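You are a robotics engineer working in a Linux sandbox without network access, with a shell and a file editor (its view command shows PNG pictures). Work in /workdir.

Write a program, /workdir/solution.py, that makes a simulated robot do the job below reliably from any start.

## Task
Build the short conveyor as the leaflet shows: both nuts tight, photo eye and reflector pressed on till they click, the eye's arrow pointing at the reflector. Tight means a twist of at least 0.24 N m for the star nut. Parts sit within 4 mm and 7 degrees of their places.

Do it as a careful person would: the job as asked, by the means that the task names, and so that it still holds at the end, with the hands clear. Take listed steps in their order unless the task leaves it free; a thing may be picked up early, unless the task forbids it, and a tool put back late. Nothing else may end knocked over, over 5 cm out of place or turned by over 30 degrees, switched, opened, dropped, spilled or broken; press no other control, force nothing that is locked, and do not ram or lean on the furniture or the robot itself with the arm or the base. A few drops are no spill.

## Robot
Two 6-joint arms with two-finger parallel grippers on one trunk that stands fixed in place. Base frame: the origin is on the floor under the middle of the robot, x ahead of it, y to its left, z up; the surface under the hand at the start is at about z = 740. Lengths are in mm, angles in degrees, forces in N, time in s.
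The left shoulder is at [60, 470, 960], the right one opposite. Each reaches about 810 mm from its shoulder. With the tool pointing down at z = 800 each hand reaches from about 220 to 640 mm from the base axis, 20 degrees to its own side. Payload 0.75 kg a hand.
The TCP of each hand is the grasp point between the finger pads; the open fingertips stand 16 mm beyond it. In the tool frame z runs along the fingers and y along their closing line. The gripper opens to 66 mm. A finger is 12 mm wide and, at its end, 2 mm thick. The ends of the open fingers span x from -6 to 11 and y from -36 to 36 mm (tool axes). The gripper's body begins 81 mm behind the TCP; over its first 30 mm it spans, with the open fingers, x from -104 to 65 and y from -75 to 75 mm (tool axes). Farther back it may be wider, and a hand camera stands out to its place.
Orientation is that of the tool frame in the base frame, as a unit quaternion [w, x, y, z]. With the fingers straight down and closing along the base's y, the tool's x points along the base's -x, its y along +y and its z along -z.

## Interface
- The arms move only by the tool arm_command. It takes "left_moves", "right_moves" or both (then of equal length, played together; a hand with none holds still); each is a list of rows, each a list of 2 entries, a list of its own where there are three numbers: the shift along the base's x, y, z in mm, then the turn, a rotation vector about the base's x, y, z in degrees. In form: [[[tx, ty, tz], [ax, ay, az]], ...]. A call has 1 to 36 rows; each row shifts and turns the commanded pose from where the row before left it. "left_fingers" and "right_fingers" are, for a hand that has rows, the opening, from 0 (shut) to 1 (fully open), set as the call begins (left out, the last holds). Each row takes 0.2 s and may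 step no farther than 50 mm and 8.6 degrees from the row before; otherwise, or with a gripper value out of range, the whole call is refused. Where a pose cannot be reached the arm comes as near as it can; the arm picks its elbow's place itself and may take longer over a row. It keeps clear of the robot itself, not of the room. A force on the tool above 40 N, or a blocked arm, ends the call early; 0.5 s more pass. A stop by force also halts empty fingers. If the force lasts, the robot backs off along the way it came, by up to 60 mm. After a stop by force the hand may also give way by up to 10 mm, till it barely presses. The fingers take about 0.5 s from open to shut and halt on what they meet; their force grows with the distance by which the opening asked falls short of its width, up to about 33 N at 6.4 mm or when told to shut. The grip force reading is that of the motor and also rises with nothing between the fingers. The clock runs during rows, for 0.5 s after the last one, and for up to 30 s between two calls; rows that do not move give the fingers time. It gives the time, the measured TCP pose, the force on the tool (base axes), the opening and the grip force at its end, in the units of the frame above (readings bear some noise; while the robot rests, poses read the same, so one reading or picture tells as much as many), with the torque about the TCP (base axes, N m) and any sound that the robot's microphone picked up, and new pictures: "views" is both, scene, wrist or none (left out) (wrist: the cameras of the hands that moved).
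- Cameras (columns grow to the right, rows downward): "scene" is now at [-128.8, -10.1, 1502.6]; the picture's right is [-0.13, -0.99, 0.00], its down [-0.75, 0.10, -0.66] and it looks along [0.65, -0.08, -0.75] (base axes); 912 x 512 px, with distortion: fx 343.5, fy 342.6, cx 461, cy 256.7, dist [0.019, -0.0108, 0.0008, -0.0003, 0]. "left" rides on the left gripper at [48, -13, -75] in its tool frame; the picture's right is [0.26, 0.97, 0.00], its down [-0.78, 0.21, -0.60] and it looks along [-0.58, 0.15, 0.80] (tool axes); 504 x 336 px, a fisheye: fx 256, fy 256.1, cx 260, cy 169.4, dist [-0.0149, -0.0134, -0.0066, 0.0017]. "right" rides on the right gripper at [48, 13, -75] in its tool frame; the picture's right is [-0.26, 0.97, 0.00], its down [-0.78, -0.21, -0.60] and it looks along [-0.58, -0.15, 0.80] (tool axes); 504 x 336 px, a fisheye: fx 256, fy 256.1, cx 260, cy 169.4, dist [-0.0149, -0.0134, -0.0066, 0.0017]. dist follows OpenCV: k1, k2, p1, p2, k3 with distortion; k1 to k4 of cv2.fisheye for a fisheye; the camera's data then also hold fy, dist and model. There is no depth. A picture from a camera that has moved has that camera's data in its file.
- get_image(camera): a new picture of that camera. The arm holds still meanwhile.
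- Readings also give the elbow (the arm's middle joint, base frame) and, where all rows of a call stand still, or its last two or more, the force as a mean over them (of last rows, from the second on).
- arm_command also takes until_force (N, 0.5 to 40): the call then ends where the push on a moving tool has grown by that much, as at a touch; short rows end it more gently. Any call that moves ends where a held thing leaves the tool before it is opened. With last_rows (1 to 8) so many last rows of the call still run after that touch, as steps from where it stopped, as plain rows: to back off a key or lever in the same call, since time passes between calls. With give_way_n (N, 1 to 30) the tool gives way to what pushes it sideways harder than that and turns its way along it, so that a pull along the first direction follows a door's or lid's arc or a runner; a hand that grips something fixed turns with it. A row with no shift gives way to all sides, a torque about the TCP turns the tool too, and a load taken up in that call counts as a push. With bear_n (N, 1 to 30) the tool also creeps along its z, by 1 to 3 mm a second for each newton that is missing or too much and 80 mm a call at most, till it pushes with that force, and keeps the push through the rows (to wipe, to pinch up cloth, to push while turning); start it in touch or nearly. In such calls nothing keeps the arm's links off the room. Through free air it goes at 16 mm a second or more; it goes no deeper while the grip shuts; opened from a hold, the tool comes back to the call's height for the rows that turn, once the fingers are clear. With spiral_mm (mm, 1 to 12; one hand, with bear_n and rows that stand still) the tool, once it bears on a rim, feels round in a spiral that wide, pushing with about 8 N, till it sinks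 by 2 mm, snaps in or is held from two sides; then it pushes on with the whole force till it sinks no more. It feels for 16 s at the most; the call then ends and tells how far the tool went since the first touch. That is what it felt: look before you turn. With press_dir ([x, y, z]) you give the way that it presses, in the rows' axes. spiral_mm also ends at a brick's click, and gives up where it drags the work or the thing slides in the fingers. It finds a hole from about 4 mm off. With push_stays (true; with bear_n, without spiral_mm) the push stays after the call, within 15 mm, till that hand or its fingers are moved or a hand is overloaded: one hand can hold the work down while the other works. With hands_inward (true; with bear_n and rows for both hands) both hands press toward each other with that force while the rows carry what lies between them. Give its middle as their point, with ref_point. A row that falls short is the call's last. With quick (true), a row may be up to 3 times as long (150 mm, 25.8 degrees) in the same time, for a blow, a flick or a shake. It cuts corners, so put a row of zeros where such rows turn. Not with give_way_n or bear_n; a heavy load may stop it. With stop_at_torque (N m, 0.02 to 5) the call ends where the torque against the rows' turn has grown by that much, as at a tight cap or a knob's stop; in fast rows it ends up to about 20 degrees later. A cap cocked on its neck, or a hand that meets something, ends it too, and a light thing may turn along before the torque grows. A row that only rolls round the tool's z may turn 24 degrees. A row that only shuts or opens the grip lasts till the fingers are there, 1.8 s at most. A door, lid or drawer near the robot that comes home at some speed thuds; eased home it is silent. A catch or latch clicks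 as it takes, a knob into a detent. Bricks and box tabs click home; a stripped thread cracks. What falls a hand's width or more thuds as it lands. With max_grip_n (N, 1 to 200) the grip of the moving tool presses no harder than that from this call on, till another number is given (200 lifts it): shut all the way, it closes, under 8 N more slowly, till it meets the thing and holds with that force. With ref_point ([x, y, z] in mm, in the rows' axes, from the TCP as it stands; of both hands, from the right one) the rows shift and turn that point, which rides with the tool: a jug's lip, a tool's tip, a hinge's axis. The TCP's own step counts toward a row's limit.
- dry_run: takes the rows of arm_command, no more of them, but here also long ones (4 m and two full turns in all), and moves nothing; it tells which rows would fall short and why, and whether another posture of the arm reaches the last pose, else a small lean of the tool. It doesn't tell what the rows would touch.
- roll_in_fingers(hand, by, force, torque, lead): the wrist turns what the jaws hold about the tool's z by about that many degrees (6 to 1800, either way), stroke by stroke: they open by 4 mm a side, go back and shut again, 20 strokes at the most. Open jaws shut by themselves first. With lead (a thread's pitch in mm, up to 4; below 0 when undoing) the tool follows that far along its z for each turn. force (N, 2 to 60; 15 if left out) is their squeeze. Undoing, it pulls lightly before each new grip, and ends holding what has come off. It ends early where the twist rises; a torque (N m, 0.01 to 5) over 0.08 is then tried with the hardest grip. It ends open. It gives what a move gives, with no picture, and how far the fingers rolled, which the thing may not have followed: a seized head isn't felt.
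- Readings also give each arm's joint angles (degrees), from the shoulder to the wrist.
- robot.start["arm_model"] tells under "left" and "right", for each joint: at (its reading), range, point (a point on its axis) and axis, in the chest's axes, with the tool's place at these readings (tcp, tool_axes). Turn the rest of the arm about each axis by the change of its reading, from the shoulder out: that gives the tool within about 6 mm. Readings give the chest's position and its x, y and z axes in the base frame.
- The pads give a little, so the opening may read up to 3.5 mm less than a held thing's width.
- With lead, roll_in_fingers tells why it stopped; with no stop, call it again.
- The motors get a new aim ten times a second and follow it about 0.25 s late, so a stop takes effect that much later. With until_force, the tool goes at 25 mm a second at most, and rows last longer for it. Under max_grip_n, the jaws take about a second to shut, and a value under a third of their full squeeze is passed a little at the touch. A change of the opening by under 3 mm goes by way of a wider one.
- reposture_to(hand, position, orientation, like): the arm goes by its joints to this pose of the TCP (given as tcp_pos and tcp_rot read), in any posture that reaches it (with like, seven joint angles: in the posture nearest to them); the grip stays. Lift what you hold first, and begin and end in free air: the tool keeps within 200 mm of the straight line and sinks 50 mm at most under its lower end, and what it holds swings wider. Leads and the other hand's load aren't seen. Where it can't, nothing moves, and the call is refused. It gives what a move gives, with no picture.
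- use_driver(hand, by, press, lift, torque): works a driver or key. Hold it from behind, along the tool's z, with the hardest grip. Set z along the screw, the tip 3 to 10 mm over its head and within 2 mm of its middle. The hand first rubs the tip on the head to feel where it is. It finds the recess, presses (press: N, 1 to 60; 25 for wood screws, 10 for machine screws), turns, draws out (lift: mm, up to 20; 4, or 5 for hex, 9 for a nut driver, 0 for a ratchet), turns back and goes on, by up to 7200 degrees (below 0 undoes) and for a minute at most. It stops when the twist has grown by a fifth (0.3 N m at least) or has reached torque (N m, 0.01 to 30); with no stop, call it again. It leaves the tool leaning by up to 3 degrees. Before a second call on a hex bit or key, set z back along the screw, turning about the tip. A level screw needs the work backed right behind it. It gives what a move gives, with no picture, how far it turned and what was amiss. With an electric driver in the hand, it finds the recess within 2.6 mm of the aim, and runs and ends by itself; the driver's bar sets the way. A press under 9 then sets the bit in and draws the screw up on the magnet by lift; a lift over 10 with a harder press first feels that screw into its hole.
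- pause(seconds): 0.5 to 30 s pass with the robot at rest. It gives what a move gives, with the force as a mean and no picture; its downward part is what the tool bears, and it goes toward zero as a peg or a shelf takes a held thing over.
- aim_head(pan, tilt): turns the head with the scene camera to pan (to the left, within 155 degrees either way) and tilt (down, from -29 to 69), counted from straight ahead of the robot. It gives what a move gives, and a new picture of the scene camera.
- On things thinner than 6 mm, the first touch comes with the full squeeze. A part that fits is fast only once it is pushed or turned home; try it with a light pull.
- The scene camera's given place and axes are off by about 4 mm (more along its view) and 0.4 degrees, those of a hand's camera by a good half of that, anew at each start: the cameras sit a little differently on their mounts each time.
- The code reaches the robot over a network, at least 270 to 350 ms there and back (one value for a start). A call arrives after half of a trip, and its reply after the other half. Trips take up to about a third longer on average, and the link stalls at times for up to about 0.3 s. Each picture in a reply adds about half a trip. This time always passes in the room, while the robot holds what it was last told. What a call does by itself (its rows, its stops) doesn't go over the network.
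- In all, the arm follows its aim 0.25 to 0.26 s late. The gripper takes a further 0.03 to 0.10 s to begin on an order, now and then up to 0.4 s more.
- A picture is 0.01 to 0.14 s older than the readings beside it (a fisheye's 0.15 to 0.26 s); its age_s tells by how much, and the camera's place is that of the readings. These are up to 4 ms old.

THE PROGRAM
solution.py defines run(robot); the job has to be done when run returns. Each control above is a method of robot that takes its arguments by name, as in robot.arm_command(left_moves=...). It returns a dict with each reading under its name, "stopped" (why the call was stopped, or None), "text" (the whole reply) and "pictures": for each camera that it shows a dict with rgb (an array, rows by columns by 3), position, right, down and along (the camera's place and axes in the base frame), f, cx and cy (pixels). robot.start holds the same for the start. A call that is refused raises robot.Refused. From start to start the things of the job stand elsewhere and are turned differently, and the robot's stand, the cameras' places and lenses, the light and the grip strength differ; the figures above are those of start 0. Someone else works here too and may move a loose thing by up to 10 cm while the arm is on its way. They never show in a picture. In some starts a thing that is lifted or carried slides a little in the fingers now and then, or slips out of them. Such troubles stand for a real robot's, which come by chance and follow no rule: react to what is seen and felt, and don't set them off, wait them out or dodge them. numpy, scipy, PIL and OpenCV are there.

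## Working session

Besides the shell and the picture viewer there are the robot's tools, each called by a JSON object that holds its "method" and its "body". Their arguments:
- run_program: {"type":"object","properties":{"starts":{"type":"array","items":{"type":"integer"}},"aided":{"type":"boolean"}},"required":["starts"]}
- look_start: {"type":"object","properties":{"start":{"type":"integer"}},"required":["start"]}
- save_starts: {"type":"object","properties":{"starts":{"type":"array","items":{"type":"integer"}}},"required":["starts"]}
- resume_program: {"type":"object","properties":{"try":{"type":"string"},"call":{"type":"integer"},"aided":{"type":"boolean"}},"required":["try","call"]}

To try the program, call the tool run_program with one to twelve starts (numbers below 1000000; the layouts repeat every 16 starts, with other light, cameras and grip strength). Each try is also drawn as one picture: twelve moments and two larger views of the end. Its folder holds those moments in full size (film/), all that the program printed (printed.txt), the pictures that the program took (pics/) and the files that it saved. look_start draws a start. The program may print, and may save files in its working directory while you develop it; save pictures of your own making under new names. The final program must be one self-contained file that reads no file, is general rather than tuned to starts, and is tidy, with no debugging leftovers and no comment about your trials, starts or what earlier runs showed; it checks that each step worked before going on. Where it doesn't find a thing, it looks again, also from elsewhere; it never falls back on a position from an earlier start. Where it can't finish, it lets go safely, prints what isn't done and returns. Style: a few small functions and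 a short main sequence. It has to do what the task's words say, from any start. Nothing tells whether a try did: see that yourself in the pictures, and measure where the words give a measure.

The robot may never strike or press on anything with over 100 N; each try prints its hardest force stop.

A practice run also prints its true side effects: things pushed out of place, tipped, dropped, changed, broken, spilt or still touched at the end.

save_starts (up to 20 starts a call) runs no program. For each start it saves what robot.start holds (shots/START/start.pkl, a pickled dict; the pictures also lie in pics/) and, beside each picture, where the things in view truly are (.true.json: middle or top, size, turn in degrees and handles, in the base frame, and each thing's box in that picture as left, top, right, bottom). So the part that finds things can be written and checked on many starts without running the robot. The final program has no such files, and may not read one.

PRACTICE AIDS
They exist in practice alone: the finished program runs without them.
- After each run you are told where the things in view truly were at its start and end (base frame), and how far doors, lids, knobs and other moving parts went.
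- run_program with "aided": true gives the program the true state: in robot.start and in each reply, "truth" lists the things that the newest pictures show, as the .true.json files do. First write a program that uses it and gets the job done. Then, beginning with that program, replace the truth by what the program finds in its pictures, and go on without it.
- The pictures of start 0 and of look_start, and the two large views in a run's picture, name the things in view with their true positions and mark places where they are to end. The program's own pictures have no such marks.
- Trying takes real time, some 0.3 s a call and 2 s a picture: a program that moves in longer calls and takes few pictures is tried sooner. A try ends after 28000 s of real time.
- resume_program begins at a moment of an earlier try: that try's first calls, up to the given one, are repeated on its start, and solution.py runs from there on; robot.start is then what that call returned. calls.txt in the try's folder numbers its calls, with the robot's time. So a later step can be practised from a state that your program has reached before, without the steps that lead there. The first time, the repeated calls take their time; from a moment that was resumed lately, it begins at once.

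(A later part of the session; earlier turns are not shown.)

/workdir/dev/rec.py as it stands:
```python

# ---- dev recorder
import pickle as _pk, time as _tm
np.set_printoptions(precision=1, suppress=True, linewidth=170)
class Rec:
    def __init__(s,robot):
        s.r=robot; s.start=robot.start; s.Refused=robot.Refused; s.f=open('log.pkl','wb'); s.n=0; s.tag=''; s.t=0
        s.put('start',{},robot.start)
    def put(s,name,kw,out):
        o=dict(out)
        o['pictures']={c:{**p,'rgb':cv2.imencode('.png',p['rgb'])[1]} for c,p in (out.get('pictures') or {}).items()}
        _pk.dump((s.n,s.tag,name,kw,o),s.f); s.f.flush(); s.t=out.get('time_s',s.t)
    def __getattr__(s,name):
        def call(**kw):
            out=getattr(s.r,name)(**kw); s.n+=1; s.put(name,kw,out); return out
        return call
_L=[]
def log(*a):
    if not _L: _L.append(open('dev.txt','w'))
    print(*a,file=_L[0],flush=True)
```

```bash
cd /workdir && ls && wc -l src/*.py dev/rec.py dev/tail.py && cat mk.sh && cat src/a_geom.py src/b_shapes.py
```

```text
dev
mk.sh
pics
runs
shots
solution.py
src
start0
   80 src/a_geom.py
  216 src/b_shapes.py
  223 src/c_view.py
  168 src/d_arm.py
   85 src/e_bench.py
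  200 src/f_plan.py
   58 src/g_calib.py
  291 src/h_job.py
   13 src/z_main.py
   20 dev/rec.py
   84 dev/tail.py
 1438 total
#!/bin/bash
cd /workdir
if [ "$1" = final ]; then cat src/[a-z]_*.py > solution.py; else cat src/[a-z]_*.py dev/rec.py dev/tail.py $1 > solution.py; fi
python3 -c "
import ast;ast.parse(open('solution.py').read())"; python3 -m pyflakes solution.py 2>/dev/null | head; wc -l solution.py
"""Builds the short conveyor of the leaflet with two arms.

The scene camera finds the parts; the hand cameras fit edge models to them for grasping and fitting.
Lengths are in mm and angles in degrees; a pose is a 4 x 4 matrix in the base frame.
"""
import collections
import dataclasses
import functools
import itertools

import cv2
import numpy as np
from scipy.optimize import least_squares
from scipy.spatial import ConvexHull
from scipy.spatial.transform import Rotation

BENCH = 740.0


# ---------------------------------------------------------------- poses

def pose(position=(0, 0, 0), rotation=np.eye(3)):
    matrix = np.eye(4)
    matrix[:3, :3], matrix[:3, 3] = rotation, position
    return matrix


def shift(x=0.0, y=0.0, z=0.0):
    return pose((x, y, z))


def turn(x=0.0, y=0.0, z=0.0):
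    return pose(rotation=cv2.Rodrigues(np.radians([x, y, z], dtype=float))[0])


def from_twist(six):
    return shift(*six[:3]) @ turn(*six[3:])


def twist(matrix):
    return np.r_[matrix[:3, 3], Rotation.from_matrix(matrix[:3, :3]).as_rotvec(degrees=True)]


def inv(matrix):
    return pose(-matrix[:3, :3].T @ matrix[:3, 3], matrix[:3, :3].T)


def apply(matrix, points):
    return np.asarray(points, float) @ matrix[:3, :3].T + matrix[:3, 3]


def step_between(a, b):
    """Shift and turn, in base axes, that lead from pose a to pose b."""
    return twist(pose(b[:3, 3] - a[:3, 3], b[:3, :3] @ a[:3, :3].T))


def stepped(a, six):
    return pose(a[:3, 3] + six[:3], (turn(*six[3:]) @ a)[:3, :3])


def on_bench(x, y, yaw):
    return shift(x, y, BENCH) @ turn(z=yaw)


def heading(vector):
    return np.degrees(np.arctan2(vector[1], vector[0]))


def wrap(angle):
    return (angle + 180) % 360 - 180


def unit(vectors):
    return vectors / (np.linalg.norm(vectors, axis=-1, keepdims=True) + 1e-9)


def first(pair):
    return pair[0]


# ---------------------------------------------------------------- shapes

AMPLE = 20.0  # a gap that needs no closer measure


def box(x0, x1, y0, y1, z0, z1):
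    return np.array(list(itertools.product((x0, x1), (y0, y1), (z0, z1))), float)


def post(x, y, radius, z0, z1, sides=12):
    angles = np.arange(sides) * 2 * np.pi / sides
    return np.array([(x + radius * np.cos(a), y + radius * np.sin(a), z) for z in (z0, z1) for a in angles])


def drum(radius, half_length, sides=24):
    return post(0, 0, radius, -half_length, half_length, sides)[:, [0, 2, 1]]


class Shape:
    """A union of convex solids, with points spread along its edges.

    Edges whose faces meet at a cosine over `crease` count only where they form the outline.
    Marks are polygons drawn on its faces.
    """

    def __init__(self, solids, step=2.0, crease=0.8, lowest=-1e9, marks=()):
        def spread(a, b, left, right):
            count = max(1, round(np.linalg.norm(b - a) / step))
            return [(a + (b - a) * (n + 0.5) / count, unit(b - a), left, right) for n in range(count)]

        self.solids, self.planes, rows = solids, [], []
        for corners in solids:
            hull = ConvexHull(corners)
            self.planes.append(np.unique(hull.equations.round(5), axis=0))
            for face, neighbours in enumerate(hull.neighbors):
                for k, other in enumerate(neighbours):
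                    normals = hull.equations[[face, other], :3]
                    if face < other and normals[0] @ normals[1] < 0.9999:
                        rows += spread(*corners[np.delete(hull.simplices[face], k)], *normals)
        self.faces, self.starts = np.vstack(self.planes), np.cumsum([0] + [len(p) for p in self.planes[:-1]])
        points, along, left, right = np.array(rows).transpose(1, 0, 2)
        out, one, two = (self.distance(points + 0.2 * (a * left + b * right)) < 0
                         for a, b in ((1, 1), (1, -1), (-1, 1)))
        keep = (out == (one ^ two)) & ~(out & one & two) & (points[:, 2] > lowest)
        rows = list(itertools.compress(rows, keep))
        for mark in marks:
            for a, b in zip(mark, np.roll(mark, 1, 0)):
                rows += spread(a, b, np.ones(3), -np.ones(3))
        self.points, self.along, self.left, self.right = np.array(rows).transpose(1, 0, 2)
        self.sharp = (self.left * self.right).sum(1) < crease
        self.corners = np.vstack(solids)
        self.bounds = self.corners.min(0), self.corners.max(0)
        self.radius = np.linalg.norm(self.corners, axis=1).max()

    def distance(self, points):
        return np.maximum.reduceat(self.faces[:, :3] @ points.T + self.faces[:, 3:], self.starts).min(0)

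    def nearest(self, points):
        near = ((points > self.bounds[0] - AMPLE) & (points < self.bounds[1] + AMPLE)).all(1)
        return self.distance(points[near]).min(initial=AMPLE)

    def hides(self, eye, points, margin=-0.05):
        length = np.linalg.norm(points - eye, axis=1)
        rays, hidden = (points - eye) / length[:, None], np.zeros(len(points), bool)
        for planes in self.planes:
            slope = rays @ planes[:, :3].T + 1e-12
            reach = (margin - planes[:, :3] @ eye - planes[:, 3]) / slope
            enter, leave = np.where(slope < 0, reach, 0).max(1), np.where(slope > 0, reach, 1e9).min(1)
            hidden |= (enter < leave) & (enter < length - 0.6)
        return hidden


def gap(body, others):
    """The room between a body, which is a shape with its pose, and other bodies."""
    (shape, place), least = body, AMPLE
    for other, there in others:
        relative = inv(there) @ place
        if np.linalg.norm(relative[:3, 3]) < shape.radius + other.radius:
            least = min(least, other.nearest(apply(relative, shape.points)),
                        shape.nearest(apply(inv(relative), other.points)))
    return least


SLOTS, STOP_SLOT, RAIL, POST = (-114, -38, 38, 114), 156.2, 82, (114, 108)


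def frame_solids():
    """The frame's x runs from the blue end to the pick end; its z counts from the bench."""
    side, x = [box(-175, 175, 86.6, 92, 0, 50)], -175
    for middle, half, floor in [(slot, 5.7, 34) for slot in SLOTS] + [(STOP_SLOT, 4.9, 24)]:
        side += [box(x, middle - half, 72, 92, 0, 50), box(middle - half, middle + half, 72, 92, 0, floor)]
        x = middle + half
    side += [box(x, 175, 72, 92, 0, 50), box(105, 123, 100, 116, 29, 66), box(108.5, 119.5, 105.4, 110.6, 66, 76),
             post(0, RAIL, 3.8, 50, 84, 8), post(-76, RAIL, 3, 50, 60, 8), post(76, RAIL, 3, 50, 60, 8)]
    across = [box(-174.3, -148.4, -72, 72, 29, 57), box(120, 160, -72, 72, 2, 11), box(-169, -132, -72, 72, 2, 12)]
    return across + side + [solid * (1, -1, 1) for solid in side]


def nut_solids():
    outline = [(sx * x, sy * y) for x, y in ((0.9, 17), (3.3, 15.4), (6.6, 11.4)) for sx in (1, -1) for sy in (1, -1)]
    lobes = np.array([(x, y, z) for x, y in outline for z in (9.4, 19.6)])
    return [apply(turn(z=angle), lobes) for angle in (0, 60, 120)] + [post(0, 0, 7, 0, 9.4)]


def fingers(opening, *sections):
    """Both fingers in the tool frame, from the tip back through the sections."""
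    finger = np.vstack([box(-0.2, 9.8, 0, 2, 16, 16), *sections]) + (0, opening / 2, 0)
    return [finger, finger * (1, -1, 1)]


def fingertips(opening):
    section = [(-14.9, 4, -25), (21.6, 4, -25), (-17, 19.8, -25), (17.6, 19.8, -25)]
    return Shape(fingers(opening, section), crease=-2, lowest=-22)


@functools.cache
def jaws(opening):
    sections = box(-6, 6, 0, 2, 16, 16), box(-19, 24, 4, 23, -32, -32), box(-27, 31, 6, 26, -81, -52)
    return Shape(fingers(opening, *sections), step=6)


@functools.cache
def hand(opening):
    body = [box(-35, 35, -75, 75, -140, -81), box(-104, 65, -28, 28, -140, -81), box(38, 58, -26, 26, -90, -69)]
    return Shape(jaws(opening).solids + body, step=6)


TRUNK = Shape([box(-100, 180, -560, 560, 790, 830)] + [post(60, y, radius, 830, top) for y in (-470, 470)
                                                       for radius, top in ((135, 842), (85, 1000))], step=25)


# ---------------------------------------------------------------- the kinds of parts

DOWN = turn(y=180)  # the tool pointing down, its camera looking along x
LEANS = (0, 10, 20, 30, 42, 55)
HALF_TURNS = np.array([turn(), turn(z=180)])
Grip = collections.namedtuple("Grip", "pick hold width opening cost")


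def grips(at, width, yaws=(0,), leans=LEANS, aside=0, skews=(0,)):
    """Tool poses in a part's frame, with the middle of the pads at a point or so far aside of it.

    A skewed pick turns the part as the fingers shut, so the hold differs from it.
    """
    found = []
    for yaw, lean, skew in itertools.product(yaws, sorted({*leans, *(-lean for lean in leans)}), skews):
        pads, tool = shift(*at) @ turn(z=yaw) @ shift(x=-aside * np.sign(lean)), turn(y=-lean) @ DOWN @ shift(z=-9)
        found.append(Grip(pads @ turn(z=skew) @ tool, pads @ tool, width, min(width + 16 + abs(skew), 66),
                          aside / 50 + abs(skew) / 20))
    return found


@dataclasses.dataclass(eq=False)
class Kind:
    name: str
    paint: str  # the colour by which it is found
    shape: Shape
    coloured: slice  # the solids that have this colour
    grips: list
    alike: list = tuple(HALF_TURNS)  # turns that leave it as it was
    tumbles: list = ()  # turns that lay it on another side
    raised: float = 0  # by what it lies on
    weight: float = 0.1  # in kg

    def patch(self):
        return Shape(self.shape.solids[self.coloured], step=50)

    def rests(self):
        turns = [turn(), *self.tumbles]
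        return [shift(z=self.raised - apply(t, self.shape.corners)[:, 2].min()) @ t for t in turns]

    def tools(self, places, phase):
        """The tool poses, by turn and grip, that pick or hold it at the places."""
        own = np.array(self.alike)[:, None] @ np.array([getattr(grip, phase) for grip in self.grips])
        return places[..., None, None, :, :] @ own


@dataclasses.dataclass(eq=False)
class Thing:
    kind: Kind
    place: np.ndarray

    @property
    def body(self):
        return self.kind.shape, self.place


STOP_SOLIDS = [np.vstack([box(-10, 10, -70.7, 70.7, 2.7, 57.3), box(-7.3, 7.3, -68, 68, 0, 60)]),
               box(-3.9, 3.9, -85, 85, 0, 24)]
ROLLER_SOLIDS = [np.vstack([drum(24, 68), drum(22, 70.5)]), drum(5, 85, 12)]
BAR_HOLES = [post(x, 0, r, z, z, 16)[:16] for x, r in ((-76, 3.7), (0, 4.7), (76, 3.7)) for z in (0, 26)]
ARROW = np.array([(-6, 5, 38), (6, 5, 38), (0, -6.5, 38)])
REFLECTOR_SOLIDS = [box(-16.8, 16.8, -3.8, 3.8, 15, 43.8), box(-14, 14, -10, 10, 0, 14)]
ROLLS = [half @ turn(y=angle) for half in HALF_TURNS for angle in (0, 12, -12, 23, -23, 30, -30, 36, -36, 42, -42, 48, -48)]
FRAME_GRIPS = [grip for x in (-130, -76, 76, 140, 166) for y in (-RAIL, RAIL)
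               for grip in grips((x, y, 40), 20, (0, 180), LEANS[:4])]
FRAME_GRIPS += [grip for y in (-35, 35) for grip in grips((-161.3, y, 47), 26, (90, 270), LEANS[:5])]

FRAME = Kind("frame", "blue", Shape(frame_solids(), step=4, lowest=3), slice(1), FRAME_GRIPS, [turn()])
STOP = Kind("end stop", "yellow", Shape(STOP_SOLIDS, crease=0.5), slice(2),
            grips((0, 0, 42), 20, [90]) + grips((0, 0, 42), 20, [90], (42, 55), 50, (0, 20, -20, 35, -35)),
            tumbles=[turn(y=90)])
ROLLER = Kind("plain roller", "grey", Shape(ROLLER_SOLIDS, step=3, crease=0.5), slice(1),
              grips((0, 0, 0), 48, [90], LEANS[:5]), ROLLS, raised=5, weight=0.47)
BRAKE = dataclasses.replace(ROLLER, name="brake roller", paint="black")
BAR = Kind("guide bar", "white", Shape([box(-175, 175, -10, 10, 0, 26)], step=3, marks=BAR_HOLES), slice(1), grips((0, 0, 15), 20), tumbles=[turn(x=90)])
NUT = Kind("star nut", "red", Shape(nut_solids(), crease=-2), slice(3), grips((0, 0, 15), 30, [90]),
           [turn(z=angle) for angle in range(0, 360, 60)])
EYE = Kind("photo eye", "teal", Shape([box(-14, 14, -10, 10, 0, 38)], marks=[ARROW]), slice(1),
           grips((0, 0, 25), 20, (0, 180)) + grips((0, 0, 25), 28, (90, 270)), [turn()], [turn(x=90), turn(y=90)])
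REFLECTOR = Kind("reflector", "orange", Shape(REFLECTOR_SOLIDS), slice(1),
                 grips((0, 0, 30), 8) + grips((0, 0, 30), 34, [90]), tumbles=[turn(x=90), turn(y=90)])
KIT = [FRAME, STOP, BAR, BAR, BRAKE, ROLLER, ROLLER, ROLLER, NUT, NUT, EYE, REFLECTOR]
```

```bash
cd /workdir && cat src/c_view.py src/d_arm.py
```

```text
# ---------------------------------------------------------------- pictures

PAINTS = {  # ranges of hue, saturation and value, once the picture is scaled to the bench's green
    "green": ((75, 155), (0.11, 0.36), (0.3, 0.7)),
    "blue": ((195, 235), (0.33, 1), (0.1, 9)),
    "teal": ((156, 192), (0.33, 1), (0.08, 9)),
    "yellow": ((37, 62), (0.5, 1), (0.15, 9)),
    "orange": ((14, 35), (0.62, 1), (0.2, 9)),
    "red": ((-15, 14), (0.4, 1), (0.12, 9)),
    "white": ((-60, 88), (0, 0.24), (0.3, 9)),
    "grey": ((-60, 300), (0, 0.125), (0, 9)),
    "black": ((-60, 300), (0, 0.3), (0, 0.24)),
}


def camera_pose(picture):
    axes = np.array([picture["right"], picture["down"], picture["along"]]).T
    return pose(picture["position"], Rotation.from_matrix(axes).as_matrix())


def sample(image, uv, method=cv2.INTER_LINEAR):
    return cv2.remap(image, uv.astype(np.float32), None, method)


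class View:
    """A picture, its camera's pose, and the shapes (with their poses) that may stand in its way."""

    def __init__(self, picture, camera, blockers=()):
        self.picture, self.camera, self.blockers = picture, camera, list(blockers)
        self.rgb, self.masks = picture["rgb"].astype(np.float32), {}
        self.is_scene = picture["model"] != "fisheye"

    def project(self, points):
        x, y, z = np.moveaxis(apply(inv(self.camera), points), -1, 0)
        k = self.picture["dist"]
        if not self.is_scene:
            radius = np.hypot(x, y) + 1e-9
            angle = np.minimum(np.arctan2(radius, z), 1.4)
            scale = angle * np.polyval([k[3], k[2], k[1], k[0], 1], angle ** 2) / radius
            u, v = x * scale, y * scale
        else:
            x, y = x / np.maximum(z, 1), y / np.maximum(z, 1)
            r2 = np.minimum(x * x + y * y, 3)
            scale = np.polyval([k[4], k[1], k[0], 1], r2)
            u = x * scale + 2 * k[2] * x * y + k[3] * (r2 + 2 * x * x)
            v = y * scale + 2 * k[3] * x * y + k[2] * (r2 + 2 * y * y)
        return np.stack([self.picture["f"] * u + self.picture["cx"], self.picture["fy"] * v + self.picture["cy"]], -1)

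    def shows(self, points):
        """Which of the points lie in the picture, with nothing known before them."""
        uv, (height, width) = self.project(points), self.rgb.shape[:2]
        seen = ((uv > 3) & (uv < (width - 4, height - 4))).all(1)
        if not self.is_scene:
            seen &= np.hypot(*(uv - (self.picture["cx"], self.picture["cy"])).T) < 250
        for shape, place in self.blockers:
            back = inv(place)
            seen[seen] = ~shape.hides(apply(back, self.camera[:3, 3]), apply(back, points[seen]), margin=1.0)
        return seen

    def edges(self, shape, place):
        """The shape's visible edge points, their pixels, the edges' normals there, and their directions."""
        eye = apply(inv(place), self.camera[:3, 3])
        rays = eye - shape.points
        seen = shape.sharp | (((rays * shape.left).sum(1) > 0) ^ ((rays * shape.right).sum(1) > 0))
        seen[seen] = self.shows(apply(place, shape.points[seen]))
        seen[seen] = ~shape.hides(eye, shape.points[seen])
        points = shape.points[seen]
        uv = self.project(apply(place, points))
        along = unit(self.project(apply(place, points + 0.1 * shape.along[seen])) - uv)
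        return points, uv, along[:, ::-1] * (-1, 1), shape.along[seen]

    def slopes(self, place, points, uv, normals):
        """How far edge points move along their normals as their shape shifts or turns about each axis."""
        return np.array([((self.project(apply(stepped(place, 0.01 * axis), points)) - uv) * normals).sum(1)
                         for axis in np.eye(6)]).T / 0.01

    def doubt(self, shape, place, point):
        """How far off a point of the shape would be after a fit from here, with edges a pixel off."""
        slopes = self.slopes(place, *self.edges(shape, place)[:3])
        lever = np.c_[np.eye(3), np.radians(np.cross(place[:3, :3] @ point, np.eye(3)))]
        return np.sqrt(np.trace(lever @ np.linalg.inv(slopes.T @ slopes + 0.01 * np.eye(6)) @ lever.T))

    def nearest_edges(self, uv, normals, reach):
        """Offsets along the normals to the likeliest edge within reach, and how clear that edge is."""
        steps = np.arange(-reach - 0.5, reach + 0.6, 0.5)
        lines = uv[:, None] + steps[:, None] * normals[:, None]
        beside = (normals[:, ::-1] * (1, -1))[:, None]
        profile = sum(sample(self.rgb, lines + k * beside, cv2.INTER_CUBIC) for k in (-1, 0, 1)) / 3
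        slope, steps = np.linalg.norm(profile[:, 2:] - profile[:, :-2], axis=2), steps[2:-2]
        before, at, after = slope[:, :-2], slope[:, 1:-1], slope[:, 2:]
        peaks = at * ((at >= before) & (at >= after) & (at > 4))
        best = np.arange(len(uv)), np.argmax(np.sqrt(peaks) * np.exp(-1.4 * (steps / reach) ** 2), axis=1)
        fine = 0.25 * (before - after)[best] / np.minimum((before - 2 * at + after)[best], -1e-6)
        return steps[best[1]] + fine.clip(-1, 1), np.minimum(peaks[best] / 30, 1)

    def fit(self, shape, place, spread, reaches=(6, 4, 3, 2, 2)):
        """Moves the shape onto the picture's edges; spread tells how far off the place may be, axis by axis.

        Gives the share of its edge points that were found, in which rare directions count more, and the new place.
        """
        prior, start = 10 / np.array(spread, float) ** 2, place
        for reach in reaches:
            points, uv, normals, along = self.edges(shape, place)
            if len(points) < 12:
                return 0.0, start
            offsets, clear = self.nearest_edges(uv, normals, reach)
            slopes = self.slopes(place, points, uv, normals)
            step, back = np.zeros(6), step_between(place, start)
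            for scale in (reach, reach / 2, reach / 4, reach / 5):
                weighted = slopes.T * clear / (1 + ((offsets - slopes @ step) / scale) ** 2)
                step = np.linalg.solve(weighted @ slopes + np.diag(prior), weighted @ offsets + prior * back)
            place = stepped(place, step)
        axis = np.abs(along).argmax(1)
        found = (np.abs(offsets - slopes @ step) < 0.7) & (clear > 0)
        return np.average(found, weights=np.bincount(axis)[axis] ** -0.5), place

    def aligned(self, shape, place):
        """The place that suits the picture's edges best if the camera's axes are off by some degrees."""
        points, _, normals, _ = self.edges(shape, place)
        smooth = cv2.GaussianBlur(self.rgb, (0, 0), 1.5)
        gradient = (cv2.Sobel(smooth, -1, 1, 0) + 1j * cv2.Sobel(smooth, -1, 0, 1)) / 8
        field = (gradient ** 2).sum(2) / ((np.abs(gradient) ** 2).sum(2) + 30)
        points, wanted = points[::2], (normals[::2] @ (1, -1j)) ** 2

        def agreement(trial):
            u, v = self.project(apply(trial, points)).round().astype(int).T
            return (field[v.clip(0, field.shape[0] - 1), u.clip(0, field.shape[1] - 1)] * wanted).real.sum()

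        swings = itertools.product(np.arange(-8, 8.1, 0.6), np.arange(-8, 8.1, 0.6), range(-4, 5, 2))
        return max((self.camera @ turn(*swing) @ inv(self.camera) @ place for swing in swings), key=agreement)

    def hsv(self):
        pixels = cv2.blur(self.rgb, (5, 5)).reshape(-1, 3)
        greenness = pixels[:, 1] / (pixels[:, [0, 2]].max(1) + 25)
        bench = np.median(pixels[greenness >= np.percentile(greenness, 90)], axis=0)
        hsv = cv2.cvtColor(self.rgb / bench * np.float32([0.415, 0.5, 0.405]), cv2.COLOR_RGB2HSV)
        hsv[..., 0] = (hsv[..., 0] + 60) % 360 - 60
        return hsv

    def painted(self, paint):
        if paint not in self.masks:
            mask = cv2.inRange(self.hsv, *np.array(PAINTS[paint], float).T) > 0
            if paint == "grey":
                mask |= (self.hsv[..., 2] < 0.2) | (np.abs(self.hsv[..., 0] - 225) < 40) & (self.hsv[..., 1] < 0.28)
            if paint == "white":
                mask |= (self.hsv[..., 2] > 0.72) & (self.hsv[..., 1] < 0.24)
            self.masks[paint] = mask.astype(np.float32)
        return self.masks[paint]

    def covered(self, things):
        """A mask of the pixels that the shapes, with their poses, cover."""
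        mask = np.zeros(self.rgb.shape[:2], np.uint8)
        for shape, place in things:
            for solid in shape.solids:
                points = np.vstack([solid, *((np.roll(solid, k, 0) + solid) / 2 for k in (1, 2, 4))])
                points = apply(place, points)
                points = points[(points - self.camera[:3, 3]) @ self.camera[:3, 2] > 0]
                if len(points) > 2:
                    cv2.fillConvexPoly(mask, cv2.convexHull(self.project(points).round().astype(np.int32)), 1)
        return mask

    def open(self):
        """A mask of the pixels in which the bench and what is sought on it may show."""
        mask = 1 - cv2.dilate(self.covered(self.blockers), np.ones((3, 3)))
        if not self.is_scene:
            mask &= cv2.circle(mask * 0, (int(self.picture["cx"]), int(self.picture["cy"])), 255, 1, -1)
        return mask.astype(np.float32)

    def leave_out(self, bodies):
        self.open = self.open * (1 - self.covered(bodies))
        self.blockers += bodies

    def coloured(self, kind, place):
        """The share of the kind's patch that shows its colour."""
        patch = self.covered([(kind.patch, place)]) * self.open
        return (patch * self.painted(kind.paint)).sum() / (patch.sum() + 10)

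    def match(self, kind, centre, radius, rest, yaws):
        """The (score, place) near the centre at which the kind's patch covers its colour best."""
        patch, eye = apply(rest, kind.patch.corners), self.camera[:3, 3]
        size, level = np.linalg.norm(patch[:, :2], axis=1).max(), BENCH + patch[:, 2].mean()
        cell = max(0.7 * np.linalg.norm(eye - (*centre, level)) / self.picture["f"], size / 45, radius / 60)
        half, span = int((size + 45) / cell), int(radius / cell)
        steps = np.arange(-half - span, half + span + 1) * cell
        uv = self.project(np.stack(np.broadcast_arrays(centre[0] + steps, centre[1] + steps[:, None], level), -1))
        seen, colour = sample(self.open, uv), sample(self.painted(kind.paint) * self.open, uv)
        best = 0.0, on_bench(*centre, 0) @ rest
        for yaw in yaws if colour.sum() * cell ** 2 > 100 else ():
            inside = np.zeros((2 * half + 1,) * 2, np.float32)
            for solid in kind.patch.solids:
                rays = apply(on_bench(*centre, yaw) @ rest, solid) - eye
                flat = (eye[:2] + rays[:, :2] * (level - eye[2]) / rays[:, 2:] - centre) / cell + half
                cv2.fillConvexPoly(inside, cv2.convexHull(np.int32(flat * 16)), 1, shift=4)
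            ring = cv2.dilate(inside, np.ones((7, 7))) - inside
            hit, area, spill = (cv2.matchTemplate(image, template, cv2.TM_CCORR)
                                for image, template in ((colour, inside), (seen, inside), (colour, ring)))
            _, score, _, at = cv2.minMaxLoc(hit / (0.85 * area + spill + 0.15 * inside.sum()))
            best = max(best, (score, on_bench(*(centre + (np.array(at) - span) * cell), yaw) @ rest), key=first)
        return best

    def find(self, kind, centre, radius):
        """The (score, place) of a part of this kind within the radius of the centre, upright or not."""
        step, best = 20 if kind.shape.radius < 60 else 9, (0.0, None)
        for tumbled, rest in enumerate(kind.rests()):
            _, place = self.match(kind, centre, radius, rest, range(0, 360 if kind is FRAME else 180, step))
            yaws = heading((place @ inv(rest))[:3, 0]) + np.linspace(-0.6, 0.6, 7) * step
            score, place = self.match(kind, place[:2, 3], 12, rest, yaws)
            best = max(best, (score - 0.06 * bool(tumbled), place), key=first)
        return best

    def settle(self, kind, place):
        """The (score, place) with the best fit to the edges, of those that the kind's colour can't tell apart."""
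        middle = apply(place, kind.patch.corners.mean(0))
        halves = HALF_TURNS[:2 if kind in (FRAME, EYE) or place[2, 2] < 0.5 else 1]
        away = unit((middle - self.camera[:3, 3]) * (1, 1, 0))
        starts = [shift(*(middle + step * away)) @ half @ shift(*-middle) @ place
                  for half in halves for step in (0, -7, -14, 7)]
        fits = [self.fit(kind.shape, start, (5, 5, 1, 0.3, 0.3, 5), (6, 4, 3, 2, 2)[self.is_scene:]) for start in starts]
        return max(((score * self.coloured(kind, place), place) for score, place in fits), key=first)


# ---------------------------------------------------------------- arms

JOINTS = [0, 1, 3, 4, 5, 6]
WRIST, STRAIGHT = 200, 606  # from the TCP back to the wrist, and from there to the shoulder at most
HARD = 10.0  # the cost from which a pose is out of the question
PLAY = np.array([0.17, 0.62, 0.33, 0.11, 0.19, 0.15])  # how far friction lets each joint trail its command
MORE_PLAY, SAG = np.array([[0, 0.55, 0.1, 0, 0, 0], [0, 1.9, 0.3, 0, 0, 0]]) / 500  # for each mm of reach


class Trouble(Exception):
    """A step went wrong; a new look may mend it."""


class Arm:
    """Kinematics of one arm, with the joint and camera offsets that calibration finds."""

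    def __init__(self, name, start):
        model, chest = start["arm_model"][name], np.array(start["chest position"])
        self.name = name
        self.at = np.array(model["at"])[JOINTS]
        self.axes = unit(np.array(model["axis"])[JOINTS])
        self.points = np.array(model["point"])[JOINTS] + chest
        self.home = pose(model["tcp"] + chest, Rotation.from_matrix(np.array(model["tool_axes"]).T).as_matrix())
        self.shoulder, self.side = self.points[1], np.sign(self.points[1, 1])
        self.parking = shift(200, 564 * self.side, 1050) @ turn(z=20 * self.side) @ DOWN
        self.offsets, self.slack = np.zeros(6), np.zeros(6)
        self.read(start)
        self.mount = inv(self.tool) @ camera_pose(start["pictures"][name])

    def read(self, reply):
        w, x, y, z = reply[self.name + "_tcp_rot"]
        tcp = pose(reply[self.name + "_tcp_pos"], Rotation.from_quat([x, y, z, w]).as_matrix())
        self.joints = self.inverse(tcp, np.array(reply[self.name + "_joint angles"])[JOINTS])
        self.width = reply[self.name + "_gripper_width"]

    @property
    def tool(self):
        return self.forward(self.joints + self.offsets)

    def forward(self, joints, jacobian=False):
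        moved, columns = np.eye(4), []
        for angle, axis, point in zip(joints - self.at, self.axes, self.points):
            columns.append((moved[:3, :3] @ axis, apply(moved, point)))
            moved = moved @ shift(*point) @ turn(*(axis * angle)) @ shift(*-point)
        tool = moved @ self.home
        if not jacobian:
            return tool
        return tool, np.array([np.r_[np.radians(np.cross(a, tool[:3, 3] - p)), a] for a, p in columns]).T

    def inverse(self, tool, guess=None):
        if guess is None:
            base = heading(tool[:3, 3] - WRIST * tool[:3, 2] - self.shoulder)
            mirror = np.sign(self.axes[0, 2])
            guess = [mirror * base, 30, 70, 0, 80, mirror * (base - heading(tool[:3, 1]) + 90)]
        joints = np.array(guess, float)
        for _ in range(25):
            now, jacobian = self.forward(joints, True)
            step = np.linalg.solve(jacobian.T @ jacobian + 1e-3 * np.eye(6), jacobian.T @ step_between(now, tool))
            joints += step * min(1, 20 / (np.abs(step).max() + 1e-9))
            if np.abs(step).max() < 0.002:
                break
        return wrap(joints)

    def strain(self, tools, weight=0.0):
        """How ill each of the tool poses suits the arm with a load; from HARD on it is out of reach."""
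        def angle(a, b):
            return np.degrees(np.arccos(np.clip((a * b).sum(-1), -1, 1)))

        along, up = tools[..., :3, 2], np.array([0, 0, 1.0])
        reach = tools[..., :3, 3] - WRIST * along - self.shoulder
        stretch, out, side = np.linalg.norm(reach, axis=-1), unit(reach), unit(np.cross(up, reach))
        fold = np.arccos(np.minimum(stretch / STRAIGHT, 1))
        forearm = out * np.cos(fold)[..., None] + np.cross(side, out) * np.sin(fold)[..., None]
        hinge, bend = unit(np.cross(forearm, along)), angle(forearm, along)
        roll, shoulder = angle(hinge, tools[..., :3, 1]), angle(out, up) - np.degrees(fold) - 11
        torque = (1.1 * np.linalg.norm(reach[..., :2], axis=-1)
                  + (0.25 + weight) * np.linalg.norm((tools[..., :3, 3] - self.shoulder)[..., :2], axis=-1))
        excess = [(torque - 960) / 24, (stretch - 520) / 24, (260 - stretch) / 15, (shoulder - 62) / 2.5, (22 - bend) / 4, (bend - 112) / 4,
                  (angle(hinge, side) - 60) / 8, (roll - 150) / 6, angle(along, -up) / 30, (angle(along, -up) - 56) / 2]
        return (np.maximum(excess, 0) ** 2).sum(0) + roll / 300

    def way(self, a, b, step=25):
        """The poses that the tool passes between two poses."""
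        begin, end = self.inverse(a), self.inverse(b)
        count = 2 + int(max(np.linalg.norm((b - a)[:3, 3]) / step, np.abs(end - begin)[[0, 3, 4, 5]].sum() / 7))
        return [pose(position, self.forward(joints)[:3, :3])
                for position, joints in zip(np.linspace(a[:3, 3], b[:3, 3], count), np.linspace(begin, end, count))]

    def softness(self, joints):
        """How far the joints sag below their commands, and how far friction lets them trail."""
        out = np.linalg.norm((self.forward(joints)[:3, 3] - self.shoulder)[:2])
        return SAG * out, PLAY + MORE_PLAY * out

    def commands(self, goals=(), speed=40):
        """Commanded poses, one for each row, that lead the soft joints through the goals."""
        def command(joints):
            sag, play = self.softness(joints)
            return self.forward(joints - sag + slack * play)

        slack, turned = self.slack, self.joints
        path = [command(self.joints)]
        for a, b in zip([self.tool, *goals], goals):
            for tool in self.way(a, b, speed)[1:]:
                aim = self.inverse(tool) - self.offsets
                moving = np.abs(aim - turned) > 0.05
                slack, turned = np.where(moving, np.sign(aim - turned), slack), np.where(moving, aim, turned)
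                step = step_between(path[-1], command(aim))
                rows = 1 + int(max(np.linalg.norm(step[:3]) / 49, np.linalg.norm(step[3:]) / 8.4))
                path += [stepped(path[-1], step * (row + 1) / rows) for row in range(rows)]
        return path

    def took(self, command, before):
        """Notes where in its play each joint stands after a move."""
        sag, play = self.softness(self.joints)
        slack = np.clip((self.inverse(command) - self.joints + sag) / play, -1, 1)
        self.slack = np.where(np.abs(self.joints - before) > 0.25, (slack + np.sign(slack)) / 2, slack)


class Hands:
    """Sends moves to the robot and keeps the arms' readings."""

    def __init__(self, robot):
        self.robot, self.reply, self.last_picture = robot, robot.start, {}
        self.left, self.right = self.arms = [Arm(name, robot.start) for name in ("left", "right")]

    def note(self, reply):
        self.reply = reply
        for arm in self.arms:
            arm.read(reply)
        return reply

    def send(self, paths, fingers=None, still=0, **options):
        """Plays a path of commanded poses for each arm."""
        steps = {arm: [step_between(a, b) for a, b in zip(path, path[1:])] for arm, path in paths.items()}
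        count, before = max(map(len, steps.values())) + still, {arm: arm.joints for arm in paths}
        for begin in range(0, count, 36):
            for arm, rows in steps.items():
                rows = (rows + [np.zeros(6)] * count)[begin:min(begin + 36, count)]
                options[arm.name + "_moves"] = [[row[:3].tolist(), row[3:].tolist()] for row in rows]
                if fingers is not None:
                    options[arm.name + "_fingers"] = float(np.clip(fingers / 66, 0, 1))
            stopped = self.note(self.robot.arm_command(**options))["stopped"]
            if stopped:
                break
        for arm, path in paths.items():
            arm.took(arm.forward(arm.joints) if stopped else path[-1], before[arm])
        if stopped and "bear_n" not in options:
            raise Trouble(stopped)
        return self.reply

    def move(self, arm, *goals, speed=40, **options):
        return self.send({arm: arm.commands(goals, speed)}, **options)

    def reach(self, arm, goal, within=1.0, speed=15, **options):
        """Moves to the goal and makes up for what the soft joints leave over."""
        for _ in range(4):
            self.move(arm, goal, speed=speed, **options)
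            if np.linalg.norm(step_between(arm.tool, goal) * (1, 1, 0.4, 2, 2, 2)) < within:
                break

    def rest(self, arms, rows, **options):
        return self.send({arm: arm.commands() for arm in arms}, still=rows, **options)

    def picture(self, arm):
        self.last_picture[arm] = self.rest([arm], 1, views="wrist")["pictures"][arm.name]
        return self.last_picture[arm]
```

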